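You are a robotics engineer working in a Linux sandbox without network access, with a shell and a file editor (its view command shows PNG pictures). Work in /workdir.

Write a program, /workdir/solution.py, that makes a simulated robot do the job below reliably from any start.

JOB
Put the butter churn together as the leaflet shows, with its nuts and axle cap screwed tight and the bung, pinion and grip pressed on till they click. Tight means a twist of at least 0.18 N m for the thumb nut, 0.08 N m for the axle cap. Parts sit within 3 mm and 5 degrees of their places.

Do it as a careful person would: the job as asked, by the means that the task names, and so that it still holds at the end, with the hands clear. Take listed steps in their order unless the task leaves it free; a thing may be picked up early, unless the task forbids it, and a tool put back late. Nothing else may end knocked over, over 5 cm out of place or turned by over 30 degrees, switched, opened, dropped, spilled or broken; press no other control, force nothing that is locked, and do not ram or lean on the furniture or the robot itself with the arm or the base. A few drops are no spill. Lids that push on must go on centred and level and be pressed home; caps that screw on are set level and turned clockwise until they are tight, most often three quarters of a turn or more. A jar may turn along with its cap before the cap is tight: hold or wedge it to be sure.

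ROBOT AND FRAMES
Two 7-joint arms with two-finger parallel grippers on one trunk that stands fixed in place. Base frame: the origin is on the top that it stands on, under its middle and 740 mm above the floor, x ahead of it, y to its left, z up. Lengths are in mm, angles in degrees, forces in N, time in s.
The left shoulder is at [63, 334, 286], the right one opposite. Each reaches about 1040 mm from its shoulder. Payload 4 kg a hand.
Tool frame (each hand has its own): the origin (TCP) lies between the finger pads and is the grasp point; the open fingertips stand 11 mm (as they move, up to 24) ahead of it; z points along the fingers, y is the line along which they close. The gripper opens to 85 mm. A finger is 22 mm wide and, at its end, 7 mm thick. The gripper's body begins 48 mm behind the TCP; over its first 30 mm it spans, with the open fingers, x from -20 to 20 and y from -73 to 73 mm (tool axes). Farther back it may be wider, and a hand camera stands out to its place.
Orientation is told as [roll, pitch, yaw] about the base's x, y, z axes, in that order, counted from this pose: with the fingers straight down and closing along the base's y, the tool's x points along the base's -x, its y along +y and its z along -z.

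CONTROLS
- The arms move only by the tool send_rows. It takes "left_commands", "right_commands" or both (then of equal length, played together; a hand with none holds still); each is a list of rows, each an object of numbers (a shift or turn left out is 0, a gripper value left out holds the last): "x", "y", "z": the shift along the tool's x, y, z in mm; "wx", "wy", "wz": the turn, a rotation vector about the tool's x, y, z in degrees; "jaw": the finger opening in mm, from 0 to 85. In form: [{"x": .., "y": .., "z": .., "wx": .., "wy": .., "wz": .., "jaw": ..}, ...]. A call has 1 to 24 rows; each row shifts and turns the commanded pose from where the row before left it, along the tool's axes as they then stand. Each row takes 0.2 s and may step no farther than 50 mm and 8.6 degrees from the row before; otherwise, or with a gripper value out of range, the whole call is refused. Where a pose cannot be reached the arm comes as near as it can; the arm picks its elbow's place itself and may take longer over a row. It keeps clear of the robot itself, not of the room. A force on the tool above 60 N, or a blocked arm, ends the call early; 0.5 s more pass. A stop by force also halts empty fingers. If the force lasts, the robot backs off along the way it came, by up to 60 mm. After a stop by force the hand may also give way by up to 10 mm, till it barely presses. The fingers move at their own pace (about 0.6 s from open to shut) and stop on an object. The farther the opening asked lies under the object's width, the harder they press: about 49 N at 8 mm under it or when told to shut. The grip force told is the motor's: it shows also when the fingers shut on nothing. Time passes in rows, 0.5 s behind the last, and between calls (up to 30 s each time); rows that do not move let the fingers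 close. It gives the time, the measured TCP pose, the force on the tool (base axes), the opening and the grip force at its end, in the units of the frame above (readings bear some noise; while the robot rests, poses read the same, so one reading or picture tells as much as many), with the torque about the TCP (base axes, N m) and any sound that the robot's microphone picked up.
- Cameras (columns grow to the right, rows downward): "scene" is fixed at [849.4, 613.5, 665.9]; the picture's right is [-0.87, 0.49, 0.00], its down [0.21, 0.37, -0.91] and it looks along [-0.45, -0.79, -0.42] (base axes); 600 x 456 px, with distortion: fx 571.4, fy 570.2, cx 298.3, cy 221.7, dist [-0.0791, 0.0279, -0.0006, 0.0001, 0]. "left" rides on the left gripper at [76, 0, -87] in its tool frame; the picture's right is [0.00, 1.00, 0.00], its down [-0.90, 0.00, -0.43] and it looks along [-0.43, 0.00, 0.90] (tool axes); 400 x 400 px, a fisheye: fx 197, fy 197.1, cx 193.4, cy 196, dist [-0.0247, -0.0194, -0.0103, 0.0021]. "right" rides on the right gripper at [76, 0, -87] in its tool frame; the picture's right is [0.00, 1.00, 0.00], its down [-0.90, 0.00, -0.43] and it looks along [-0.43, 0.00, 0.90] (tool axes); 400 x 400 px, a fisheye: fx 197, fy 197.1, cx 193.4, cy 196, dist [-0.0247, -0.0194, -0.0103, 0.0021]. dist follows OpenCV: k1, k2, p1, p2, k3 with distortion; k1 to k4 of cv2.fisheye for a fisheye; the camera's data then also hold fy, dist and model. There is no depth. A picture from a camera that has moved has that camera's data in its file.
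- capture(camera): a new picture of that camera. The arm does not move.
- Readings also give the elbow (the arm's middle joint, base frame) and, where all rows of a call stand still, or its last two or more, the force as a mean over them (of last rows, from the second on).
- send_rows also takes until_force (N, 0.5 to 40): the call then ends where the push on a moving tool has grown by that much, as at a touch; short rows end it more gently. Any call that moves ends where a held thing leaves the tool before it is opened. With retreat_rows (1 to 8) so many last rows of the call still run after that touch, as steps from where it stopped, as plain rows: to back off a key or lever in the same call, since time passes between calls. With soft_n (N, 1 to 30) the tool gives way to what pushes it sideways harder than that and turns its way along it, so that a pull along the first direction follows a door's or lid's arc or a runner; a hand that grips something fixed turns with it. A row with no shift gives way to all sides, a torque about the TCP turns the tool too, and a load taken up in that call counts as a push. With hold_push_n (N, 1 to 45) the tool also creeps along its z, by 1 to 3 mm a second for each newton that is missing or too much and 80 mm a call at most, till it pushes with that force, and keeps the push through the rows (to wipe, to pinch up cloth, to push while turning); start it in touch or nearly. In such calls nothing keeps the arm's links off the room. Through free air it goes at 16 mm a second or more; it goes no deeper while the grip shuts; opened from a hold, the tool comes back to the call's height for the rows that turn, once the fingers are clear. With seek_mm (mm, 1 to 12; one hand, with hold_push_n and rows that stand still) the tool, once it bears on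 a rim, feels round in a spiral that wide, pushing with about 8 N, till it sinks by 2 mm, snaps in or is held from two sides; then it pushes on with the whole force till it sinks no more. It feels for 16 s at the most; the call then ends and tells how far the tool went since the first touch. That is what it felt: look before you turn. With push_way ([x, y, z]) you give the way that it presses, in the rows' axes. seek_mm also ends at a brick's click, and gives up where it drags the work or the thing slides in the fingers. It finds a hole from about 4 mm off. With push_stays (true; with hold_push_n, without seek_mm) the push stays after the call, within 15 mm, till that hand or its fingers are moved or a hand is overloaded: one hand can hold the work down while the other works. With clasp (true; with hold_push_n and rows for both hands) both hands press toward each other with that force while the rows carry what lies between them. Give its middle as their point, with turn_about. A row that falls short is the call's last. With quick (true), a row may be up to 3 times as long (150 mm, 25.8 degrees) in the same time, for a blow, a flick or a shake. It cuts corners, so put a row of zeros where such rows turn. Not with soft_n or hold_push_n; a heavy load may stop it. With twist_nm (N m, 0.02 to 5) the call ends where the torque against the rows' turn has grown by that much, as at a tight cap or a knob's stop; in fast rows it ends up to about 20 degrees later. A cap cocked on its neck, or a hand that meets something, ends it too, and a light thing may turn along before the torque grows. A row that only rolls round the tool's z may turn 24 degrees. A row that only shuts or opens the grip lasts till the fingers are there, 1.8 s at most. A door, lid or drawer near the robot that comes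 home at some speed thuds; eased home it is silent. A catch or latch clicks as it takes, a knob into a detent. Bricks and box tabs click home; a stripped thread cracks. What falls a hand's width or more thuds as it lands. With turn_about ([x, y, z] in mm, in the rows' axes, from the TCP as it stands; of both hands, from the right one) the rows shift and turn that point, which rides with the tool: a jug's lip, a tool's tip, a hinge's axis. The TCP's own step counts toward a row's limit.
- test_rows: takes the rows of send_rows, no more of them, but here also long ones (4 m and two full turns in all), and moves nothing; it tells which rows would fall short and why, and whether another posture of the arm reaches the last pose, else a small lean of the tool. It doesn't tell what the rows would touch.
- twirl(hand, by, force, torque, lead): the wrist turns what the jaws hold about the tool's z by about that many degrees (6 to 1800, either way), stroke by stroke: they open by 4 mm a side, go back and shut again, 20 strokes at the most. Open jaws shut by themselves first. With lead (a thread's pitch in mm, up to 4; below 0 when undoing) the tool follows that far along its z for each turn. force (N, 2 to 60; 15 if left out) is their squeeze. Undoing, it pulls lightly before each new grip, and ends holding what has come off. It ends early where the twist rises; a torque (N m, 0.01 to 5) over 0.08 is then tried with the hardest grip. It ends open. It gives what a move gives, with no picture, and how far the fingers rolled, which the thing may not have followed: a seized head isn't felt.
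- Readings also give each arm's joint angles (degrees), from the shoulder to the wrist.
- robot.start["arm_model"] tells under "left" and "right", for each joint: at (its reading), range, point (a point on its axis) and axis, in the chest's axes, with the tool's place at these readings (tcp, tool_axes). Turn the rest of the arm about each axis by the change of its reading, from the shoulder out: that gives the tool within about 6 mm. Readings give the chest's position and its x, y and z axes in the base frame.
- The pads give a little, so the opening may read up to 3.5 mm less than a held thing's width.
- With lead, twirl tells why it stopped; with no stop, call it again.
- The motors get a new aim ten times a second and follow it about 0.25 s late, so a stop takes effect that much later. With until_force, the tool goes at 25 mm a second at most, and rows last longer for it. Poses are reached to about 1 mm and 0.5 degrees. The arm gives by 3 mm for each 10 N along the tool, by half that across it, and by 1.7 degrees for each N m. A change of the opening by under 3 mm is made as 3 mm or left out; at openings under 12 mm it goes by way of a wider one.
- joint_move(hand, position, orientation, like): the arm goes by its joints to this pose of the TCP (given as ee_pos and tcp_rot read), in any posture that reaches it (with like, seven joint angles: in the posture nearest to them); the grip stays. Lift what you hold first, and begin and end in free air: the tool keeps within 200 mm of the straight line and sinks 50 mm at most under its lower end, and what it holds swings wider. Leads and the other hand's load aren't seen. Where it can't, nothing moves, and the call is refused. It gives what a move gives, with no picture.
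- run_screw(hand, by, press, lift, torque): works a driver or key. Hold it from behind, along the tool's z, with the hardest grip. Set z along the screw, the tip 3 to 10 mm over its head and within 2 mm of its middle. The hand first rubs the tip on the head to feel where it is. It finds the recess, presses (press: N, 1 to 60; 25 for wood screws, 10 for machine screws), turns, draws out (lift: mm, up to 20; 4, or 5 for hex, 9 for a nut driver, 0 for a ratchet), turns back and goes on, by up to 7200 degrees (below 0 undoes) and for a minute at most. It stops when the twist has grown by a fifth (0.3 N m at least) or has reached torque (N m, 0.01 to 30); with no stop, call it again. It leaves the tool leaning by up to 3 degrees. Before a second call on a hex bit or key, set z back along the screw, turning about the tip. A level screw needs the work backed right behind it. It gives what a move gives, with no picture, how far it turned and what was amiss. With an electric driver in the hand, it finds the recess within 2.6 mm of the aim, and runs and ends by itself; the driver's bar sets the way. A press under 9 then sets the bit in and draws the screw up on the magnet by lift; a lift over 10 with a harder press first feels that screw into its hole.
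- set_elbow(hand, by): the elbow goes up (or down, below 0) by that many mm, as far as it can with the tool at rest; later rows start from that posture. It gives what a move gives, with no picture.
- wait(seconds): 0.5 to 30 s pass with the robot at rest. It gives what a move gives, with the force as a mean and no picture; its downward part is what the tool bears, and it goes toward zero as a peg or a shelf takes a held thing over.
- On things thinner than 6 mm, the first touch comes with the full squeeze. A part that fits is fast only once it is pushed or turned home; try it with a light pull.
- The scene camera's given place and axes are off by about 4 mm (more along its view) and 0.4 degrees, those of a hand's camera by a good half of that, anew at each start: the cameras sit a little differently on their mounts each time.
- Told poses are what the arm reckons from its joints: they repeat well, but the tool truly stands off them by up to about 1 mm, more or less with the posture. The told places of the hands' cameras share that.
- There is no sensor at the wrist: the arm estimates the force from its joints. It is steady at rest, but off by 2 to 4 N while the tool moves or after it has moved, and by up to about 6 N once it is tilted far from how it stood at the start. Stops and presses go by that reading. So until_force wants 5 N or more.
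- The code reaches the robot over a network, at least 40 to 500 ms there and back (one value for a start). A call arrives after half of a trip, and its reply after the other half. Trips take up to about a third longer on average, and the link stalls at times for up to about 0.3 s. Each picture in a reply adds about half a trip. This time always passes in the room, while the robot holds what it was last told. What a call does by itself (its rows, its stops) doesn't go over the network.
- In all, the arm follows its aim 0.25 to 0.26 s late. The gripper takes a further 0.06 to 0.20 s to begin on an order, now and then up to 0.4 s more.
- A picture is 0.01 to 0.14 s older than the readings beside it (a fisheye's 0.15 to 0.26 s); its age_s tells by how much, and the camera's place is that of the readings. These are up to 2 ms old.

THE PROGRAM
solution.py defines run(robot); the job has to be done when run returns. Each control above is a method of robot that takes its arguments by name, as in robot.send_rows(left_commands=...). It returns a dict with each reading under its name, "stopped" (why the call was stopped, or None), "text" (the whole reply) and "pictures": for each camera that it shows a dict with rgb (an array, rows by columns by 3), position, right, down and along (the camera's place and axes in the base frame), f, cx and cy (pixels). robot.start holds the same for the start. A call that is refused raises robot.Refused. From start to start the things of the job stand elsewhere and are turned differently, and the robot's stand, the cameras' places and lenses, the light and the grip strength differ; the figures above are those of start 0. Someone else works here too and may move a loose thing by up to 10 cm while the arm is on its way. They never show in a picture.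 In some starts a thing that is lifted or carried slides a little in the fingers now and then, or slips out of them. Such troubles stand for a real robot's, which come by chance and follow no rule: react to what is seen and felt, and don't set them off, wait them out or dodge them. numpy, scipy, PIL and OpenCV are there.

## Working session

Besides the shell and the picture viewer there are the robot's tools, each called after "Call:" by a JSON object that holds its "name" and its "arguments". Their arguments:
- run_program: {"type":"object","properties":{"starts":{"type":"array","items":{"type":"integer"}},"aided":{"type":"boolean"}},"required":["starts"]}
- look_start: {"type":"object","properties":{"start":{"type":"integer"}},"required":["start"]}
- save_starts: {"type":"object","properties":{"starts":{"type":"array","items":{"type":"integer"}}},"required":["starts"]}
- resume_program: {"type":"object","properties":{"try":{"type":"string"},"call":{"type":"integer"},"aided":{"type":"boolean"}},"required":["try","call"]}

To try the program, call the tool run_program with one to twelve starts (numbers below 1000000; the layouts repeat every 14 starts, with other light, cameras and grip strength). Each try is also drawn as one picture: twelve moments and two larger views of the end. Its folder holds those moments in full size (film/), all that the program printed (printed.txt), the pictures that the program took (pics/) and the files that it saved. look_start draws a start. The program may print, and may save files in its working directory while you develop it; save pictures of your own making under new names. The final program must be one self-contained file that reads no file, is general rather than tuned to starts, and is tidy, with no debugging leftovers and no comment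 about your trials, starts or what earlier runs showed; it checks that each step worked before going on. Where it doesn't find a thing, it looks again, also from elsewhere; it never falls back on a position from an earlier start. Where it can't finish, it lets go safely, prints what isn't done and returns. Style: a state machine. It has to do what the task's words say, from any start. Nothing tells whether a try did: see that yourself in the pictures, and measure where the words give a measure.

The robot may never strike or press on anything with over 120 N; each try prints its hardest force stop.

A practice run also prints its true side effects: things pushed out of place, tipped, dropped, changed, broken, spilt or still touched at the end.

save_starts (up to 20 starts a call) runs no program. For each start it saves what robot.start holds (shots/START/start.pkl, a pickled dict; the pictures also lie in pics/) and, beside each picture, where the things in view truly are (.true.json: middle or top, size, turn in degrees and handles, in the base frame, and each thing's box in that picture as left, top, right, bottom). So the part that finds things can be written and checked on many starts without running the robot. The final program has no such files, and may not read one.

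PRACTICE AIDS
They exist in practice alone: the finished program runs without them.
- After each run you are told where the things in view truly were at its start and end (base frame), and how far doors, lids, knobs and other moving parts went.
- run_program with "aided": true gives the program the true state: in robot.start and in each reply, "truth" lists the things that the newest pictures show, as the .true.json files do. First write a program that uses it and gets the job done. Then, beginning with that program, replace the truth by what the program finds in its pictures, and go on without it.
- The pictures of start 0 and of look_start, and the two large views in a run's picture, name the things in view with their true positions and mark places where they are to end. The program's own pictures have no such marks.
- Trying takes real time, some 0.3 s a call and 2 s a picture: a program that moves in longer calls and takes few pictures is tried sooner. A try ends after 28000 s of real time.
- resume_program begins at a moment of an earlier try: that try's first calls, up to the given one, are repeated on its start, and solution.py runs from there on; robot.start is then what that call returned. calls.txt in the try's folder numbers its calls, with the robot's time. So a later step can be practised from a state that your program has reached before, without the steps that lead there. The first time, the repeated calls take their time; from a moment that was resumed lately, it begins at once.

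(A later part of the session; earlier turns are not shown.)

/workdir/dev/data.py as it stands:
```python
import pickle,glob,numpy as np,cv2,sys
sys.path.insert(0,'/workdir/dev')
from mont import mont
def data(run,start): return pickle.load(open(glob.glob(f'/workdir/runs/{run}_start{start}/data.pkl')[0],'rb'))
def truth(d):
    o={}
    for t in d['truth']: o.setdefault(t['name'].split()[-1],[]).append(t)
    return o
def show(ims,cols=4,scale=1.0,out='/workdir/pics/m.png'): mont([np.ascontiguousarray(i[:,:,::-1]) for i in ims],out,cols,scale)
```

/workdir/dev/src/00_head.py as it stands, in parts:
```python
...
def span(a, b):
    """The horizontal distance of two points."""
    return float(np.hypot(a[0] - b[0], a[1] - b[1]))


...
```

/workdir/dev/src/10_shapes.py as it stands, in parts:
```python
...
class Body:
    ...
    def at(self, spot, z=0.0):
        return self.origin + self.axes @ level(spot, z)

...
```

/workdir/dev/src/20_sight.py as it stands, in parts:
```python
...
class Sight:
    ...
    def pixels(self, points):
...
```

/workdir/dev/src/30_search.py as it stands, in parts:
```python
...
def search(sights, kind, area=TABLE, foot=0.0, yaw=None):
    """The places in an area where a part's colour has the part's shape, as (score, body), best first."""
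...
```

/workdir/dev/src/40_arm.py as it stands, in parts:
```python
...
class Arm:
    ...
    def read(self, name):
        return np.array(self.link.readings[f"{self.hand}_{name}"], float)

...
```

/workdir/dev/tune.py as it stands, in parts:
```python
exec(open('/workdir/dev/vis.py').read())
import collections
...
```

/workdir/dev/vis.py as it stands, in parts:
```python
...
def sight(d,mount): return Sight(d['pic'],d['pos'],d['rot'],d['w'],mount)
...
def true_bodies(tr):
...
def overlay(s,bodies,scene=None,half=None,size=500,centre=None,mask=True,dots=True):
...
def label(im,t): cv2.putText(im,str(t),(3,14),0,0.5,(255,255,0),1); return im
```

```bash
cd /workdir; for s in 15 16 18 21 22 23 24; do echo == $s; dev/S 018_start$s | grep -B2 'TROUBLE in check' | grep fit | cut -c1-150; done; for s in 14 22 23; do dev/D 018_start$s '^aim lid' '^release' 130 | grep -v 'look\|aim\|release' | tail -n +2; done;  for s in 22 23 24; do dev/D 018_start$s '^aim bush' '^release' 130 | grep -v 'aim\|release' | tail -n +2; done
```

```text
== 15
 fit 0.65/833 moved [0. 0.2 0.] base [218. -390.9 0.] y1.8 ERR [2. -2.3 0.] dy-0.2
 fit 0.55/223 moved [-0.7 0.3 -3.1] wheel [151.3 -392.7 155.9] y2.0 ERR [0.3 -1.7 -3.1] dy0.0
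== 16
 fit 0.68/380 moved [-0.1 0. 0.] base [241.7 -395.6 0.] y1.2 ERR [-0.3 -0.6 0.] dy1.2
 fit 0.65/94 moved [0.1 -0.4 -3.5] pillar [276.6 -332.9 16.5] y1.2 ERR [-0.4 0.1 -3.5]
== 18
 fit 0.66/414 moved [0.7 -0.3 0.] base [246.8 -390. 0.] y2.3 ERR [0.8 -0.2 0.] dy1.3
 fit 0.65/101 moved [-0. 0. 3.2] pillar [285.2 -450.9 23.2] y2.3 ERR [1.2 0.1 3.2]
== 21
 fit 0.64/402 moved [0.9 -0.6 0.] base [247.9 -382.3 0.] y5.8 ERR [-0.1 -0.2 0.] dy0.8
 fit 0.67/95 moved [-0.1 0.8 3.2] pillar [289.9 -439.9 23.2] y5.8 ERR [0.9 1.1 3.2]
== 22
 fit 0.76/1132 moved [0. 0.1 0.] base [220.4 -345.6 0.] y-0.1 ERR [0.4 -0.6 0.] dy-0.1
 fit 0.55/77 moved [-0.1 0.6 4.3] bush [223.2 -345.7 144.3] y-0.1 ERR [2.2 -0.7 4.3]
== 23
 fit 0.72/1169 moved [-0.1 0.3 0.] base [246.4 -396.3 0.] y0.1 ERR [0.4 -1.3 0.] dy0.1
 fit 0.46/72 moved [0. 0.7 3.2] bush [247.9 -397.1 143.2] y0.1 ERR [1.9 -2.1 3.2]
== 24
 fit 0.71/1147 moved [-0.2 0.3 0.] base [248. -386.3 0.] y5.0 ERR [0.1 0.9 0.] dy0.0
 fit 0.55/74 moved [-0.1 -0.6 3.2] bush [249.9 -385.4 143.2] y5.0 ERR [1.9 0.6 3.2]
 fit 0.86/405 moved [0.1 0.3 0.] base [249.1 -387.1 0.] y0.4 ERR [0.1 -0.1 0.] dy0.4
 fit 0.56/418 moved [0.2 0. -0.] lid [250.4 -387.1 197.2] y0.2 ERR [-0.6 -0.1 0.2] dy0.2
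 . 183.0 2 [249.2 -385.8 215.8] h0.2 l0.1 F[-0.8 0.9 1.4] w24.1
 . 183.8 1 [250.2 -386.9 216.8] h0.2 l0.1 F[-1.2 0.7 0.6] w24.1
insert lid t=183.8
 . 189.2 24 uf: 7.0 [250.3 -387.3 156.8] h0.2 l-0.2 F[-1.8 -0.3 0.3] w24.1
 . 190.9 6 uf: 7.0 [249.9 -387.5 148.7] h0.2 l-0.3 F[-1.3 -0.7 0.5] w24.1 @ 5 
 . 192.5 5 push: 8 [250. -387.3 148.7] h0.1 l-0.2 F[-2.2 0.1 6.4] w24.1
 . 193.6 3 uf: 7.0 [250. -387.3 148.7] h0.2 l-0.2 F[-1.5 0. 1.1] w24.1 @ 2 
 . 210.6 5 push: 8, seek_mm: 1.5 [250.7 -387.2 145.] h2.7 l0.1 F[-2. 0.9 6.5] w24.1 the right tool went since the first touch: [0.
 fit 0.85/405 moved [0.3 -0.3 0.] base [220. -345.7 0.] y-0.1 ERR [-0. -0.7 0.] dy-0.1
 fit 0.59/421 moved [0.2 0. 0.] lid [224.8 -347. 197.3] y0.2 ERR [-0.2 0. 0.3] dy0.2
 . 172.8 2 [222.3 -346.2 216.] h-0.6 l0.0 F[0.6 2.7 4.7] w24.1
 . 173.6 1 [222.6 -346.4 216.6] h-0.6 l0.0 F[0. 2.3 4.3] w24.1
 . 174.5 1 [223.4 -346.2 216.5] h-0.0 l0.0 F[-0.3 1.2 4.9] w24.1
 . 175.4 1 [223.4 -346.2 216.5] h-0.1 l0.0 F[-0.3 1.2 4.9] w24.1
 . 176.3 1 [223. -347.1 216.3] h-0.6 l0.0 F[0.7 1.2 2.2] w24.1
 . 177.1 1 [223. -347. 216.2] h-0.6 l0.0 F[0.7 1.1 2.1] w24.1
 . 178.0 1 [222.6 -346. 216.9] h-0.0 l0.0 F[1.3 0.6 -0.1] w24.1
 . 178.9 1 [224.1 -346.6 216.4] h-0.1 l0.0 F[-0.6 -0.2 1.2] w24.1
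insert lid t=178.9
 . 180.4 24 uf: 7.0 [223.6 -346.4 212.] h0.0 l0.0 F[-0.3 0.1 2.4] w24.1 @ 4 
 . 182.1 5 push: 8 [224.1 -346.7 212.3] h-0.1 l0.0 F[-0.1 -0.1 7.2] w24.1
 . 183.3 24 uf: 7.0 [223.8 -346.3 210.4] h-0.0 l0.0 F[-0.5 0.2 1.] w24.1 @ 3 
 . 206.4 5 push: 8, seek_mm: 1.5 [222. -344.9 145.1] h-0.8 l0.6 F[-3.1 2. 12.3] w24.1 right hand out of reach, approached as far a
 fit 0.86/426 moved [0.1 0.2 0.] base [246.7 -395.9 0.] y0.4 ERR [0.7 -0.9 0.] dy0.4
 fit 0.40/435 moved [0.3 0. -0.] lid [248.8 -397.3 197.2] y0.2 ERR [0.8 -0.3 1.2] dy1.2
 . 196.0 2 [247.9 -397.4 216.2] h0.5 l-0.2 F[-0.3 0.6 0.] w24.0
 . 196.8 1 [248. -397.3 216.4] h0.4 l-0.1 F[-0.1 0.4 -0.3] w24.0
insert lid t=196.8
 . 202.2 24 uf: 7.0 [248.3 -397.7 155.7] h0.4 l-0.1 F[-0.2 1.3 0.2] w24.0
 . 203.9 6 uf: 7.0 [247.9 -397.7 148.8] h0.5 l-0.1 F[-0.6 3.6 2.] w24.0 @ 5 
 . 205.5 5 push: 8 [248. -397.5 148.6] h0.4 l-0.2 F[-2.2 4.4 7.2] w24.0
 . 206.6 3 uf: 7.0 [248.2 -397.2 148.8] h0.4 l-0.2 F[-0.2 2.5 2.6] w24.0 @ 2 
 . 223.6 5 push: 8, seek_mm: 1.5 [247.8 -396.3 145.5] h1.4 l0.0 F[-0.2 1. 8.] w24.0 the right tool went since the first touch: [-0
 look #44 bush [222.5 -346.5 197.2] y73.3 ERR [0.5 0.5 0.2]
 fit 0.76/881 moved [0.1 -0.1 0.] base [220.4 -345.7 0.] y-0.0 ERR [0.4 -0.7 0.] dy-0.0
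 fit 0.63/63 moved [-0.5 0. 0.] bush [222. -346.5 197.2] y73.3 ERR [-0. 0.5 0.2]
 . 462.3 2 [224.3 -346.4 215.8] h-0.2 l0.1 F[-1.4 0.5 4.] w22.0
 . 463.2 1 [223.2 -346.7 215.7] h0.3 l0.3 F[0.2 0.3 4.1] w22.0
 . 464.0 1 [224. -346.3 216.8] h-0.1 l0.1 F[-1.3 -0.1 3.2] w22.0
insert bush t=464.0
 . 465.7 18 uf: 7.0 [223.7 -346.9 211.9] h-0.2 l0.1 F[0.2 0.7 2.8] w22.0 @ 4 
 . 467.4 5 push: 8 [224.7 -346.2 211.9] h-0.2 l0.1 F[0.3 0.5 5.8] w22.0
 . 468.6 16 uf: 7.0 [224.9 -347.1 211.8] h-0.2 l0.1 F[-0.9 -0.5 1.4] w22.0 @ 3 
 . 476.0 5 push: 8, seek_mm: 1.5 [221.1 -344.6 176.7] h-0.1 l0.2 F[-0.9 0.6 3.3] w22.0 the right tool went since the first touch: 
 look #45 bush [248.9 -398.4 197.3] y71.9 ERR [1.9 -0.4 0.3]
 fit 0.72/901 moved [0.1 0.1 0.] base [246.5 -396.6 0.] y0.2 ERR [0.5 -1.6 0.] dy0.2
 fit 0.52/66 moved [-1.5 0. -0.] bush [247.4 -398.4 197.3] y71.9 ERR [0.4 -0.4 0.3]
 . 456.2 2 [248.8 -397.5 215.2] h0.3 l0.4 F[-0.4 0. 1.1] w22.0
 . 457.0 1 [250. -398.2 216.6] h0.3 l-0.1 F[-0.1 -1.1 1.4] w22.0
 . 457.8 1 [249.7 -398.2 215.8] h0.2 l-0.1 F[0. -0.9 0.7] w22.0
insert bush t=457.8
 . 461.2 18 uf: 7.0 [249. -397.9 186.6] h0.2 l0.0 F[-1.7 0.5 2.] w22.0 @ 14 
 . 462.9 5 push: 8 [249.1 -397.9 186.6] h0.2 l-0.1 F[-3.5 1.1 10.4] w22.0
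 . 464.0 6 uf: 7.0 [249.2 -397.8 186.6] h0.2 l0.0 F[-1.6 0.7 1.7] w22.0 @ 3 
 . 479.1 5 push: 8, seek_mm: 1.5 [247.2 -394.7 176.8] h-0.4 l0.0 F[0.5 0.6 1.2] w22.0 the right tool went since the first touch: [
 look #52 bush [250.4 -385.3 197.2] y99.5 ERR [-0.6 -0.3 0.2]
 fit 0.71/893 moved [0.4 0.1 0.] base [248.2 -386.6 0.] y4.9 ERR [0.2 0.5 0.] dy-0.1
 fit 0.44/62 moved [-0.1 -0. 0.] bush [250.3 -385.3 197.2] y99.5 ERR [-0.7 -0.3 0.2]
 . 558.0 2 [250.9 -384.9 216.2] h5.0 l-0.1 F[-2.1 0.1 -0.1] w21.3
insert bush t=558.0
 . 561.8 18 uf: 7.0 [250.8 -385.7 187.1] h5.0 l-0.2 F[-1.7 0.1 -0.1] w21.3 @ 15 
 . 563.5 5 push: 8 [250.9 -385.7 187.1] h5.0 l-0.3 F[-3.6 0.7 8.1] w21.3
 . 564.9 6 uf: 7.0 [250.9 -385.8 187.] h5.0 l-0.2 F[-2.3 1.2 -0.4] w21.3 @ 3 
 . 581.3 5 push: 8, seek_mm: 1.5 [248.7 -386.2 177.] h5.0 l0.1 F[-3.4 1.5 0.5] w21.3 the right tool went since the first touch: [-
```

```bash
cd /workdir; dev/S 018_start22 | grep -B14 -A3 'not where it was' | cut -c1-150; dev/S 018_start22 | grep 'dasher \[' | cut -c1-120;  dev/D 018_start19 '^insert wheel' '^release' 130;  dev/D 018_start19 '^insert grip' '^release' 130; dev/D 018_start19 '^insert pinion' '^release' 130; dev/D 018_start15 '^insert wheel' '^release' 130
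```

```text
 fit 0.80/251 moved [-0.1 -0.1 0.] nut [335.9 -287.1 0.] y0.0 ERR [-0.1 -0.1 0.]
 search nut ['0.92@324,-477', '0.87@336,-287', '0.68@182,-625', '0.23@128,-549']
 fit 0.80/251 moved [-0.1 -0.1 0.] nut [335.9 -287.1 0.] y0.0 ERR [-0.1 -0.1 0.]
 search pinion ['0.87@400,-281', '0.26@88,-359', '0.24@218,-275', '0.22@62,-727']
 fit 0.67/191 moved [-0.4 0.1 0.] pinion [399.6 -280.9 0.] y0.0 ERR [-0.4 -1.9 0.]
 search cap ['0.76@378,-225', '0.29@250,-729', '0.27@44,-15', '0.23@16,31']
 fit 0.81/172 moved [-0.5 -0.5 0.] cap [378.5 -225.5 0.] y0.0 ERR [0.5 -0.5 0.]
 search grip ['0.83@308,-67', '0.51@332,27', '0.46@366,29', '0.41@368,69']
 fit 0.81/101 moved [0.1 -0.2 0.] grip [307.1 -68.2 0.] y0.0 ERR [0.1 -0.2 0.]
 cpu 6.8
make_room jar t=38.6
take jar t=38.6
 look #6 
 search nut ['0.44@338,-289']
 TROUBLE in take: the part is not where it was
recover jar t=45.5
next_step jar t=48.0
find jar t=53.9
 fit 0.67/36 moved [0. 0.4 0.] dasher [142.5 -495.4 10.] y6.5 ERR [0.5 -1.4 0.]
 fit 0.77/58 moved [0.5 -1. 0.] dasher [142.3 -494.5 10.] y6.5 ERR [0.3 -0.5 0.]
 look #16 dasher [219.5 -346.9 136.7] y69.6 ERR [0.5 0.1 0.7]
 fit 0.55/45 moved [1.6 0. -0.] dasher [221.1 -346.9 136.7] y69.6 ERR [2.1 0.1 0.7]
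 fit 0.68/52 moved [2.3 -0.4 -0.1] dasher [223.2 -346.7 25.9] y69.5 ERR [4.2 -0.7 -0.1]
insert wheel t=979.2
 . 980.8 17 uf: 7.0 [179.3 -396.2 225.7] h0.1 l-0.2 F[-0.9 2.1 -2.] w21.9 head pan, tilt: [-50.6, 65.0] @ 5 
 . 982.4 5 push: 8 [178.9 -395.7 215.6] h0.2 l0.0 F[-2.3 2.7 2.3] w21.9 head pan, tilt: [-50.6, 65.0]
 . 983.9 11 uf: 7.0 [178.8 -395.9 211.4] h0.2 l0.1 F[-3.2 3.4 -2.3] w21.9 head pan, tilt: [-50.6, 65.0] @ 4 
 . 988.1 18 push: 8 [178.7 -395.7 194.] h0.3 l0.2 F[-3.7 4.5 7.7] w21.9 head pan, tilt: [-50.6, 65.0]
release wheel t=988.1
insert grip t=1183.3
 . 1185.1 10 uf: 7.0 [178.5 -360. 223.] h-50.0 l-0.2 F[0.1 -0.4 -0.1] w19.5 head pan, tilt: [-50.6, 65.0] @ 6 
 . 1186.7 5 push: 8 [178.5 -359.8 211.3] h-50.0 l-0.1 F[0.3 2.5 5.2] w19.5 head pan, tilt: [-50.6, 65.0]
press grip t=1186.7
 . 1187.8 2 [178.6 -359.6 211.1] h-50.0 l-0.2 F[-0.9 2.1 9.5] w19.5 head pan, tilt: [-50.6, 65.0]
 . 1188.8 2 [178.6 -359.7 211.] h-50.0 l-0.3 F[-0.2 4.4 12.5] w19.5 head pan, tilt: [-50.6, 65.0]
 . 1189.8 2 [178.7 -359.7 210.7] h-50.0 l-0.2 F[-1.5 4.9 17.4] w19.5 head pan, tilt: [-50.6, 65.0]
 . 1190.8 2 [178.9 -359.3 209.7] h-50.0 l-0.3 F[-1.8 6.2 18.] w19.5 head pan, tilt: [-50.6, 65.0] heard: snap
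 . 1191.6 1 [178.9 -359.4 209.8] h-50.0 l-0.2 F[0.6 3.5 7.] w19.5 head pan, tilt: [-50.6, 65.0]
release grip t=1191.6
insert pinion t=939.0
 . 941.9 10 uf: 7.0 [244.4 -395.8 195.9] h0.1 l-0.2 F[1.2 0.8 1.7] w19.5 head pan, tilt: [-50.6, 65.0] @ 10 
press pinion t=941.9
 . 942.9 2 [244.5 -395.9 195.8] h0.1 l-0.2 F[0.8 0.8 3.7] w19.5 head pan, tilt: [-50.6, 65.0]
 . 943.9 2 [244.6 -396. 195.7] h0.0 l-0.2 F[-0.4 1.4 8.9] w19.5 head pan, tilt: [-50.6, 65.0]
 . 944.9 2 [244.7 -396. 195.6] h0.0 l-0.2 F[-1. 1.7 12.1] w19.5 head pan, tilt: [-50.6, 65.0]
 . 945.9 2 [244.8 -396.1 195.5] h0.0 l-0.3 F[-2.3 2. 17.7] w19.5 head pan, tilt: [-50.6, 65.0]
 . 946.9 2 [245.1 -395.9 195.4] h0.0 l-0.4 F[-2. 1.4 19.6] w19.5 head pan, tilt: [-50.6, 65.0]
 . 948.0 2 [245.1 -396.1 194.4] h0.0 l-0.3 F[-4.1 2. 21.4] w19.5 head pan, tilt: [-50.6, 65.0] heard: snap
 . 949.0 2 [244.7 -395.6 194.5] h-0.3 l-0.2 F[1.9 0.7 1.1] w19.5 head pan, tilt: [-50.6, 65.0]
release pinion t=949.0
insert wheel t=1085.5
 . 1087.6 17 uf: 7.0 [149.3 -394.7 227.5] h2.1 l-0.2 F[1. 1. -0.5] w22.0 @ 4 
 . 1089.5 5 push: 8 [149.3 -394.7 227.5] h2.1 l-0.2 F[-0.1 0.3 5.1] w22.0
 . 1090.8 16 uf: 7.0 [149.2 -394.8 227.5] h2.1 l-0.2 F[0.3 1.5 0.6] w22.0 @ 2 
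 . 1095.6 18 push: 8 [149.7 -394.2 227.4] h2.1 l-0.2 F[-0.8 0.9 5.7] w22.0
 . 1097.0 16 uf: 7.0 [149.4 -394.2 227.5] h2.1 l-0.2 F[-0.4 2.8 -1.2] w22.0 @ 3 
 . 1103.2 5 push: 8, seek_mm: 2.0 [152. -391.9 201.4] h2.0 l-0.5 F[-0.1 2.3 1.] w22.0 the right tool went since the first touch: [
 . 1104.6 5 uf: 7.0 [152. -391.9 201.4] h2.0 l-0.5 F[0.2 2.5 1.] w22.0 @ 3 
 . 1109.1 18 push: 8 [153.1 -391.7 194.] h2.1 l-0.3 F[0. 2. 7.2] w22.0
release wheel t=1109.1
```

```bash
cd /workdir; cat > /tmp/v1.py <<'E'
exec(open('/workdir/dev/vis.py').read())
ims=[]
for st in (22,18,24):
    D=data('018',st)
    for d in D:
        if d['kind']=='dasher' and d['tag'] in('aim','check'):
            s=sight(d,d['mount']); B=true_bodies(d['truth']); b=[x for x in B if x.kind=='dasher'][0]
            c=s.pixels(b.at((0,0),135)[None])[0]
            ims.append(label(overlay(s,[b],B,half=40,size=330,centre=c),f"{st} {d['tag']}"))
D=data('018',22); d=D[6]; s=sight(d,d['mount']); B=true_bodies(d['truth']); b=min([x for x in B if x.kind=='nut'],key=lambda b:span(b.origin,(336,-287)))
ims.append(overlay(s,[b],B,half=50,size=330)); print(d['pos'],d['rot'][:,0])
show(ims,4)
E
python3 /tmp/v1.py
```

```text
[ 335.2 -287.6  239.7] [0.99 0.15 0.01]
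```

View /workdir/pics/m.png

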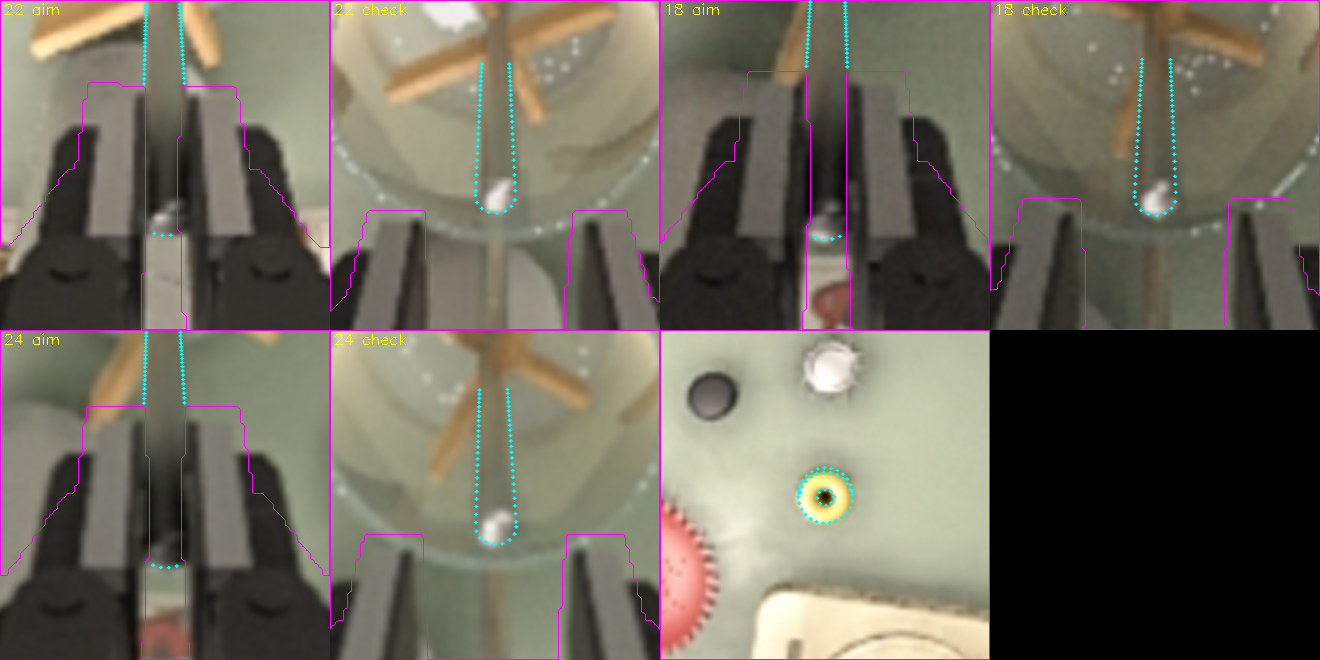

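```bash
cd /workdir; cat > /tmp/e1.py <<'E'
import glob,re,numpy as np,sys
R={}
def err(l): return np.array(re.search(r'ERR \[(.*?)\]',l).group(1).split(),float)
for d in sorted(glob.glob(f'runs/{sys.argv[1]}_*')):
    L=[l for l in open(d+'/log.txt').read().splitlines() if not l.startswith('      .')]
    for i,l in enumerate(L):
        if l.startswith('aim') and all('ERR' in x for x in L[i+1:i+4]):
            k=l.split()[1]; R.setdefault(k,[]).append(np.r_[err(L[i+1])[:2]-err(L[i+2])[:2],err(L[i+3])[:1]-err(L[i+2])[:1],err(L[i+2])[:2],err(L[i+1])[2]])
np.set_printoptions(precision=2,suppress=True)
print('held-base x,y before | x after | base x,y | held z')
for k,v in R.items(): v=np.array(v); print(f'{k:7}',len(v),'mean',v.mean(0),'sd',v.std(0))
E
python3 /tmp/e1.py '01[78]'
```

```text
held-base x,y before | x after | base x,y | held z
jar     14 mean [ 0.79 -0.51  0.16 -1.11 -0.53  1.11] sd [0.76 0.71 0.72 0.68 0.8  1.69]
dasher  12 mean [ 0.48  0.29  0.38  0.08 -0.48  0.44] sd [1.3  0.64 1.21 0.5  1.15 0.5 ]
lid     12 mean [-0.3   0.29 -0.29  0.03 -0.34  0.5 ] sd [0.43 0.71 0.38 0.47 0.91 0.34]
bung    12 mean [ 0.76  0.31  1.01 -0.65 -0.35  0.04] sd [0.66 0.74 0.47 0.54 0.79 0.26]
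pillar  35 mean [-0.35 -0.01 -0.57  0.04 -0.37 -0.02] sd [0.8  0.88 0.83 0.99 0.94 0.5 ]
bridge  8 mean [-0.31  0.59 -0.7  -0.3  -0.71  0.51] sd [0.8  1.01 0.43 0.72 1.02 0.49]
bush    5 mean [ 0.38  0.56 -0.44 -0.26 -0.8  -0.12] sd [0.72 0.73 0.32 0.92 0.72 0.6 ]
nut     4 mean [ 0.03  0.93 -0.47 -1.48 -0.92 -0.08] sd [0.53 0.46 0.53 0.64 0.95 0.69]
pinion  2 mean [ 0.05  0.7  -0.3  -0.4  -1.85  0.95] sd [1.05 0.2  1.3  0.4  1.05 1.35]
wheel   2 mean [-0.55  1.35 -0.45  0.3  -2.6   1.4 ] sd [0.25 0.45 1.05 0.2  1.3  1.1 ]
cap     1 mean [-1.1  1.6 -1.3  0.  -1.2 -0.4] sd [0. 0. 0. 0. 0. 0.]
grip    1 mean [-0.9  1.5 -0.4  0.  -0.7 -0.6] sd [0. 0. 0. 0. 0. 0.]
```

```bash
cd /workdir && ls && wc -l dev/src/* dev/*.py && cat dev/src/00_head.py dev/src/10_shapes.py dev/src/20_sight.py
```

```text
dev
pics
runs
shots
solution.py
start0
   41 dev/src/00_head.py
  189 dev/src/10_shapes.py
  171 dev/src/20_sight.py
  131 dev/src/30_search.py
  174 dev/src/40_arm.py
  108 dev/src/50_plan.py
  380 dev/src/60_job.py
   10 dev/build.py
    9 dev/data.py
   45 dev/geo.py
   69 dev/hooks.py
   34 dev/kin.py
   38 dev/lib0.py
  109 dev/lib1.py
   21 dev/mont.py
   25 dev/sum.py
   44 dev/tune.py
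   31 dev/vis.py
 1629 total
"""Puts the butter churn together as its leaflet shows.

The hand cameras find the parts by colour and measure them by fitting their outlines. A state machine takes
each step of the leaflet through find, take, place and check. Lengths are in mm, angles in degrees.
"""
import itertools
from dataclasses import dataclass, replace

import cv2
import numpy as np
from scipy import ndimage
from scipy.spatial.transform import Rotation

UP = np.array([0.0, 0.0, 1.0])


def wrap(angle):
    return (angle + 180) % 360 - 180


def unit(angle):
    return np.array([np.cos(np.radians(angle)), np.sin(np.radians(angle)), 0.0])


def bearing(vector):
    return float(np.degrees(np.arctan2(vector[1], vector[0])))


def level(point, z=0.0):
    return np.array([point[0], point[1], z], float)


def span(a, b):
    """The horizontal distance of two points."""
    return float(np.hypot(a[0] - b[0], a[1] - b[1]))


def turn(*rotation_vector):
    return Rotation.from_rotvec(np.array(rotation_vector, float), degrees=True).as_matrix()


# ---------------------------------------------------------------- shapes

@dataclass(frozen=True)
class Drum:
    """An upright cylinder with chamfered ends. `shows` names the edges that a picture can be trusted to show:
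    the t(op)'s outline, the near edge of its f(ace), the b(ottom), the s(ides) and the mouth of its h(ole)."""
    radius: float
    low: float
    high: float
    x: float = 0.0
    y: float = 0.0
    bore: float = 0.0
    chamfer: float = 0.0
    shows: str = "tfbsh"
    opaque: bool = True

    def shifted(self, x, y, z):
        return replace(self, x=self.x + x, y=self.y + y, low=self.low + z, high=self.high + z)

    def edges(self, eye, pace):
        """Points on the edges seen from `eye`, their directions, and their outward directions."""
        centre = np.array([self.x, self.y, 0.0])
        found = []
        circles = {"t": (self.radius, self.high - self.chamfer), "f": (self.radius - self.chamfer, self.high),
                   "b": (self.radius, self.low + self.chamfer), "h": (self.bore, self.high)}
        for name, (radius, z) in circles.items():
            if name in self.shows and radius:
                angles = np.linspace(0, 2 * np.pi, max(8, int(2 * np.pi * radius / pace)), endpoint=False)
                out = np.c_[np.cos(angles), np.sin(angles), 0 * angles]
                if name in "tf":
                    out = out[(out @ (eye - centre) > self.radius) == (name == "f")]
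                found.append((centre + radius * out + z * UP, np.cross(UP, out), -out if name == "h" else out))
        distance = span(eye, centre)
        if "s" in self.shows and distance > 1.5 * self.radius:
            length = self.high - self.low - 2 * self.chamfer
            count = max(1, int(length * distance / np.linalg.norm(eye - centre - self.high * UP) / pace))
            heights = self.low + self.chamfer + length * (np.arange(count) + 0.5) / count
            for side in (-1, 1):
                out = unit(bearing(eye - centre) + side * np.degrees(np.arccos(self.radius / distance)))
                points = centre + self.radius * out + np.outer(heights, UP)
                found.append((points, np.tile(UP, (count, 1)), np.tile(out, (count, 1))))
        return found

    def crossing(self, starts, ways):
        """Where the lines starts + t * ways enter and leave the footprint."""
        offset = starts[:, :2] - (self.x, self.y)
        a = np.maximum((ways[:, :2] ** 2).sum(1), 1e-9)
        b = (offset * ways[:, :2]).sum(1)
        root = np.sqrt(np.maximum(b * b - a * ((offset ** 2).sum(1) - (self.radius - 0.3) ** 2), 0))
        return (-b - root) / a, (-b + root) / a

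    def outside(self, points):
        """How far the points lie outside the footprint."""
        return np.hypot(points[:, 0] - self.x, points[:, 1] - self.y) - self.radius


@dataclass(frozen=True)
class Block:
    """An upright prism over a convex polygon (counterclockwise) with rounded corners."""
    corners: tuple
    low: float
    high: float
    rounding: float = 0.0
    shows: str = "tb"
    opaque: bool = True

    def shifted(self, x, y, z):
        return replace(self, corners=tuple((a + x, b + y) for a, b in self.corners), low=self.low + z, high=self.high + z)

    def sides(self):
        starts = np.array([level(corner) for corner in self.corners])
        ways = np.roll(starts, -1, axis=0) - starts
        lengths = np.linalg.norm(ways, axis=1)
        return starts, ways / lengths[:, None], np.cross(ways / lengths[:, None], UP), lengths

    def edges(self, eye, pace):
        found = []
        for start, way, out, length in zip(*self.sides()):
            steps = np.arange(self.rounding + pace / 2, length - self.rounding, pace)
            for name, z in (("t", self.high), ("b", self.low)):
                if name in self.shows and len(steps):
                    points = start + np.outer(steps, way) + z * UP
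                    found.append((points, np.tile(way, (len(steps), 1)), np.tile(out, (len(steps), 1))))
        return found

    def crossing(self, starts, ways):
        corners, _, outs, _ = self.sides()
        depth = (corners * outs).sum(1) - 0.3 - starts @ outs.T
        rate = ways @ outs.T + 1e-9
        return np.where(rate < 0, depth / rate, -np.inf).max(1), np.where(rate > 0, depth / rate, np.inf).min(1)

    def outside(self, points):
        corners, _, outs, _ = self.sides()
        return (points @ outs.T - (corners * outs).sum(1)).max(1)


def bar(start, end, width, low, high, **more):
    start, end = level(start), level(end)
    side = unit(bearing(end - start) + 90) * width / 2
    return Block(tuple(tuple(p[:2]) for p in (start - side, end - side, end + side, start + side)), low, high, **more)


# Each part's origin is the middle of its foot, and its x axis points to the churn's front.
REAR_ROD, LEFT_ROD, RIGHT_ROD = (-66.0, 0.0), (36.0, 62.35), (36.0, -62.35)
FILLER, CRANK_PIN = (30.0, 0.0), (0.0, 35.0)
RACK_PILLARS = ((-16.0, -78.0), (-16.0, -26.0), (-16.0, 26.0))
RACK_DASHER, RACK_BUNG, RACK_BUSH = (0.0, 78.0), (26.0, 0.0), (26.0, -52.0)
PLATE = ((66.3, -84), (66.3, 84), (11, 84), (-86.3, 27), (-86.3, -27), (11, -84))

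SHAPES = {
    "base": (Block(PLATE, 2.5, 18.2, rounding=12), Drum(3.85, 20, 192, *REAR_ROD, chamfer=0.8, shows="ts"),
             *(Drum(3.85, 20, 163, *rod, chamfer=0.4, shows="ts") for rod in (LEFT_ROD, RIGHT_ROD))),
    "rack": (bar((0, -104.3), (0, 104.3), 90, 0, 9.5, rounding=2),),
    "jar": (Drum(48, 0, 95, opaque=False),),
    "dasher": (Drum(3.8, 70, 149, chamfer=1, shows="ts"), Drum(35, 15, 70, shows="", opaque=False)),
    "lid": (Drum(51.2, 8, 11), Drum(11.9, 11, 25, bore=4.4, chamfer=0.5, shows="tfsh"),
            Drum(10.9, 11, 19.8, *FILLER, bore=7.3, shows="tfh")),
    "bung": (Drum(10.3, 9, 17, chamfer=0.4),),
    "pillar": (Drum(8.85, 0, 120, bore=4.4, shows="tfsh"),),
    "bridge": (Drum(14.5, 0, 11, bore=7.5), Drum(11.8, 0, 18.7, *REAR_ROD, bore=4.3),
               *(Drum(12, 0, 10, *rod, bore=4.4) for rod in (LEFT_ROD, RIGHT_ROD)),
               *(bar((0, 0), rod, 16, 0, 9.5, rounding=14) for rod in (REAR_ROD, LEFT_ROD, RIGHT_ROD))),
    "bush": (Drum(10.9, 12.5, 18, bore=3.7),),
    "nut": (Drum(13.4, 4, 14, bore=4.1, chamfer=0.6),),
    "pinion": (Drum(9.7, 10, 23, chamfer=1.5, shows="tfs"), Drum(12.7, 0, 10, shows="tf"),
               Drum(17, 0, 10, shows="", opaque=False)),
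    "wheel": (Drum(47, 0, 9, shows="tf"), Drum(10.6, 9, 17, bore=4.2, shows="tfsh"),
              Drum(3.2, 9, 24, *CRANK_PIN, shows="tfs"), Drum(51.5, 0, 9, shows="", opaque=False)),
    "cap": (Drum(11.7, -0.7, 19, chamfer=2),),
    "grip": (Drum(10.1, 27, 33, shows="ts"), Drum(6.9, 0, 16, shows="bs"), Drum(7, 16, 40, shows="t")),
}


@dataclass(eq=False)
class Body:
    """A part, and where it is believed to be."""
    kind: str
    origin: np.ndarray
    axes: np.ndarray
    solids: tuple

    @property
    def yaw(self):
        return bearing(self.axes[:, 0])

    @property
    def tilt(self):
        return float(np.degrees(np.arccos(min(self.axes[2, 2], 1.0))))

    @property
    def top(self):
        return self.origin[2] + max(solid.high for solid in self.solids)

    def at(self, spot, z=0.0):
        return self.origin + self.axes @ level(spot, z)

    def local(self, points):
        return (points - self.origin) @ self.axes

    def hides(self, points, eye):
        starts = self.local(points)
        ways = self.local(eye) - starts
        rise = np.where(abs(ways[:, 2]) < 1e-6, 1e-6, ways[:, 2])
        hidden = np.zeros(len(points), bool)
        for solid in self.solids:
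            if solid.opaque:
                enter, leave = solid.crossing(starts, ways)
                under = (solid.low + 0.3 - starts[:, 2]) / rise
                over = (solid.high - 0.3 - getattr(solid, "chamfer", 0) - starts[:, 2]) / rise
                enter = np.maximum(np.maximum(enter, np.minimum(under, over)), 0)
                hidden |= enter + 1e-4 < np.minimum(np.minimum(leave, np.maximum(under, over)), 1)
        return hidden

    def clearance(self, points):
        """How far each point lies beside or above the part."""
        points = self.local(points)
        return np.min([np.maximum(solid.outside(points), points[:, 2] - solid.high) for solid in self.solids], axis=0)


def radius_of(kind):
    """The radius of a circle about a part's origin that holds all of it."""
    return max(np.hypot(solid.x, solid.y) + solid.radius if isinstance(solid, Drum)
               else np.linalg.norm(solid.corners, axis=1).max() for solid in SHAPES[kind])


def standing(kind, origin, yaw=0.0):
    return Body(kind, np.array(origin, float), turn(0, 0, yaw), SHAPES[kind])


# ---------------------------------------------------------------- pictures

PALM_ROW = 308


def fingertip(opening):
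    """How far the fingertips stand ahead of the TCP."""
    return float(np.sqrt(56.9 ** 2 - (opening / 2 - 5.5) ** 2) - 32.2)


def box(x, y, z):
    return np.array(list(itertools.product(x, y, z)), float)


class Sight:
    """A picture of a hand camera. `mount` corrects the camera's told place and axes (mm and degrees, own axes)."""

    def __init__(self, picture, tool_origin, tool_axes, opening, mount):
        self.picture, self.mount, self.shares = picture, mount, None
        self.tool_origin, self.tool_axes = tool_origin, tool_axes
        self.rgb = picture["rgb"].astype(np.float32)
        grey = self.rgb @ np.float32([0.3, 0.59, 0.11])
        self.tones = np.dstack([grey, 1.5 * (self.rgb[..., 0] - grey), 1.5 * (self.rgb[..., 2] - grey)])
        self.told_axes = Rotation.from_matrix(np.array([picture[k] for k in ("right", "down", "along")]).T).as_matrix()
        self.clear = self.unmasked(opening)

    def unmasked(self, opening):
        """1 where the picture shows the room, 0 outside the lens's circle and on the gripper."""
        height, width = self.rgb.shape[:2]
        clear = np.zeros((height, width), np.uint8)
        cv2.circle(clear, (round(self.picture["cx"]), round(self.picture["cy"])), int(self.picture["f"]), 1, -1)
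        clear[:2] = clear[:, :2] = clear[:, -2:] = clear[PALM_ROW:] = 0
        tip, half = fingertip(opening), opening / 2
        for side, border in ((-1, 0), (1, width)):
            pad = box((-9.5, 9.5), (half, half + 7), (tip - 38, tip - 0.5))
            back = np.vstack([box((6,), (half, half + 9), (tip - 19,)), box((7,), (half, half + 15), (tip - 38,))])
            knuckle = np.array([(7, half + 1, tip - 38), (-9.5, half, tip - 38), (19, half / 2 + 1, -55)])
            pad, back, knuckle = (self.pixels(self.tool_origin + (piece * (1, side, 1)) @ self.tool_axes.T)
                                  for piece in (pad, back, knuckle))
            for outline in (pad, back, np.vstack([knuckle, (border, knuckle[0, 1] - 4), (border, height)])):
                cv2.fillConvexPoly(clear, cv2.convexHull(outline.round().astype(np.int32)), 0)
        return cv2.erode(clear, np.ones((3, 3), np.uint8)).astype(np.float32)

    @property
    def eye(self):
        return np.asarray(self.picture["position"]) + self.told_axes @ self.mount[:3]

    @property
    def axes(self):
        return self.told_axes @ turn(*self.mount[3:])

    def pixels(self, points):
        local = (points - self.eye) @ self.axes
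        aside = np.maximum(np.hypot(local[..., 0], local[..., 1]), 1e-9)
        angle = np.arctan2(aside, local[..., 2])
        bent = np.minimum(angle, 1.3) ** 2
        scale = angle * np.polyval([*self.picture["dist"][::-1], 1], bent) / aside
        return np.stack([self.picture["f"] * local[..., 0] * scale + self.picture["cx"],
                         self.picture["fy"] * local[..., 1] * scale + self.picture["cy"]], axis=-1)

    @staticmethod
    def sample(image, pixels):
        pixels = pixels.astype(np.float32)
        return cv2.remap(image, pixels[..., 0], pixels[..., 1], cv2.INTER_LINEAR)


# ---------------------------------------------------------------- measuring by outlines

PROFILE_STEP = 0.5
FREEDOMS = ("x", "y", "z", "roll", "pitch", "yaw", "swell")


class Edges:
    """The edges that a body should show in a picture, and how much the picture changes across each of them."""

    def __init__(self, sight, body, scene, reach):
        eye = sight.eye
        pace = 2.0 * np.linalg.norm(eye - body.at((0, 0), body.top - body.origin[2])) / sight.picture["f"]
        found = [edge for solid in body.solids for edge in solid.edges(body.local(eye), pace)]
        points, ways, outs = (np.vstack(column) @ body.axes.T for column in zip(*found))
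        points += body.origin
        pixels = sight.pixels(points)
        slopes = np.stack([(sight.pixels(points + 0.1 * axis) - pixels) / 0.1 for axis in np.eye(3)], axis=-1)
        along = np.einsum("nij,nj->ni", slopes, ways)
        along /= np.linalg.norm(along, axis=1, keepdims=True) + 1e-9
        across = along[:, ::-1] * (1, -1)
        keep = sight.sample(sight.clear, pixels[:, None] + across[:, None] * np.array([[-1.5], [1.5]])).min(1) > 0.9
        for other in {body, *scene}:
            keep &= ~other.hides(points, eye)
        self.points, self.pixels, self.across = points[keep], pixels[keep], across[keep]
        pull = np.einsum("nij,ni->nj", slopes[keep], self.across)
        degree = np.pi / 180
        self.by_body = np.c_[pull, np.cross(self.points - body.origin, pull) * degree, (pull * outs[keep]).sum(1)]
        self.by_mount = -np.c_[pull @ sight.axes, np.cross(self.points - eye, pull) @ sight.axes * degree]
        self.offsets = np.arange(-reach - 3, reach + 3.01, PROFILE_STEP)
        self.strength = np.zeros((0, len(self.offsets)))
        if keep.any():
            line = self.pixels[:, None] + self.across[:, None] * self.offsets[:, None]
            tones = np.mean([sight.sample(sight.tones, line + along[keep][:, None] * k) for k in (-0.8, 0, 0.8)], 0)
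            change = ndimage.gaussian_filter1d(tones, 0.7 / PROFILE_STEP, axis=1, order=1) / PROFILE_STEP
            self.strength = np.linalg.norm(change, axis=2) * sight.sample(sight.clear, line)

    def crests(self):
        """For each place on each profile, whether an edge is there, how sure that is, and its exact offset."""
        before, here, after = self.strength[:, :-2], self.strength[:, 1:-1], self.strength[:, 2:]
        crest = (here > before) & (here >= after)
        shift = 0.5 * (after - before) / np.maximum(2 * here - before - after, 1e-6)
        return crest * here ** 2 / (here ** 2 + 25), self.offsets[1:-1] + PROFILE_STEP * np.clip(shift, -0.5, 0.5)


def nudge(body, change):
    body.origin = body.origin + change[:3]
    body.axes = turn(*change[3:6]) @ body.axes


def sweep(sights, body, scene, ranges, frame=np.eye(3)):
    """Moves the body to where its edges match best, on a grid of (reach, step) for each named freedom."""
    grid = np.array(list(itertools.product(*(np.arange(-r, r + 1e-6, s) for r, s in ranges.values()))))
    changes = grid @ directions(ranges, frame).T
    scores = np.zeros(len(changes))
    for sight in sights:
        edges = Edges(sight, body, scene, 24)
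        sure = ndimage.gaussian_filter1d(edges.crests()[0], 0.9 / PROFILE_STEP, axis=1)
        places = np.rint((changes @ edges.by_body.T - edges.offsets[1]) / PROFILE_STEP).astype(int)
        scores += sure[np.arange(len(sure)), np.clip(places, 0, sure.shape[1] - 1)].sum(1)
    farness = ((grid / [r for r, _ in ranges.values()]) ** 2).sum(1)
    nudge(body, changes[np.argmax(scores * (1 - 0.05 * farness))])


def directions(names, frame):
    """The named freedoms of a frame as columns of shift, turn and swell in the base's axes."""
    whole = np.eye(7)
    whole[:3, :3] = whole[3:6, 3:6] = frame
    return whole[:, [FREEDOMS.index(name) for name in names]]


def fit(sights, bodies, scene, frame=np.eye(3), mount_spread=None):
    """Fits the outlines of bodies ({body: {freedom: spread}}), and with mount_spread the camera's mount too.
    Returns, for each body, the share of its edges that the pictures show, and their number."""
    moves = [directions(spreads, frame) for spreads in bodies.values()]
    spread = np.array([s for spreads in bodies.values() for s in spreads.values()] + list(mount_spread or ()))
    ends = np.cumsum([0] + [len(spreads) for spreads in bodies.values()])
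    total = np.zeros(len(spread))
    for width in (2.0, 1.0, 0.7):
        rows, sures, offsets, owners = [], [], [], []
        for sight, (index, body) in itertools.product(sights, enumerate(bodies)):
            edges = Edges(sight, body, scene, 4)
            row = np.zeros((len(edges.points), len(spread)))
            row[:, ends[index]:ends[index + 1]] = edges.by_body @ moves[index]
            if mount_spread:
                row[:, -6:] = edges.by_mount
            swell = edges.by_body[:, 6] * (moves[index] @ total[ends[index]:ends[index + 1]])[6]
            sure, offset = edges.crests()
            rows.append(row), sures.append(sure), offsets.append(offset - swell[:, None])
            owners.append(np.full(len(row), index))
        rows, sures, offsets, owners = (np.concatenate(column) for column in (rows, sures, offsets, owners))
        change = np.zeros(len(spread))
        for _ in range(6):
            likely = sures * np.exp(-0.5 * ((offsets - (rows @ change)[:, None]) / width) ** 2)
            weights = likely / (likely.sum(1, keepdims=True) + 0.25)
            change = np.linalg.solve((rows.T * weights.sum(1)) @ rows + np.diag(spread ** -2.0),
                                     rows.T @ (weights * offsets).sum(1) - total / spread ** 2)
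        for index, body in enumerate(bodies):
            nudge(body, moves[index] @ change[ends[index]:ends[index + 1]])
        if mount_spread:
            sights[0].mount += change[-6:]
        total += change
    shown = likely.max(1, initial=0)
    return [(shown[owners == i].sum() / max((owners == i).sum(), 1), (owners == i).sum()) for i in range(len(bodies))]
```

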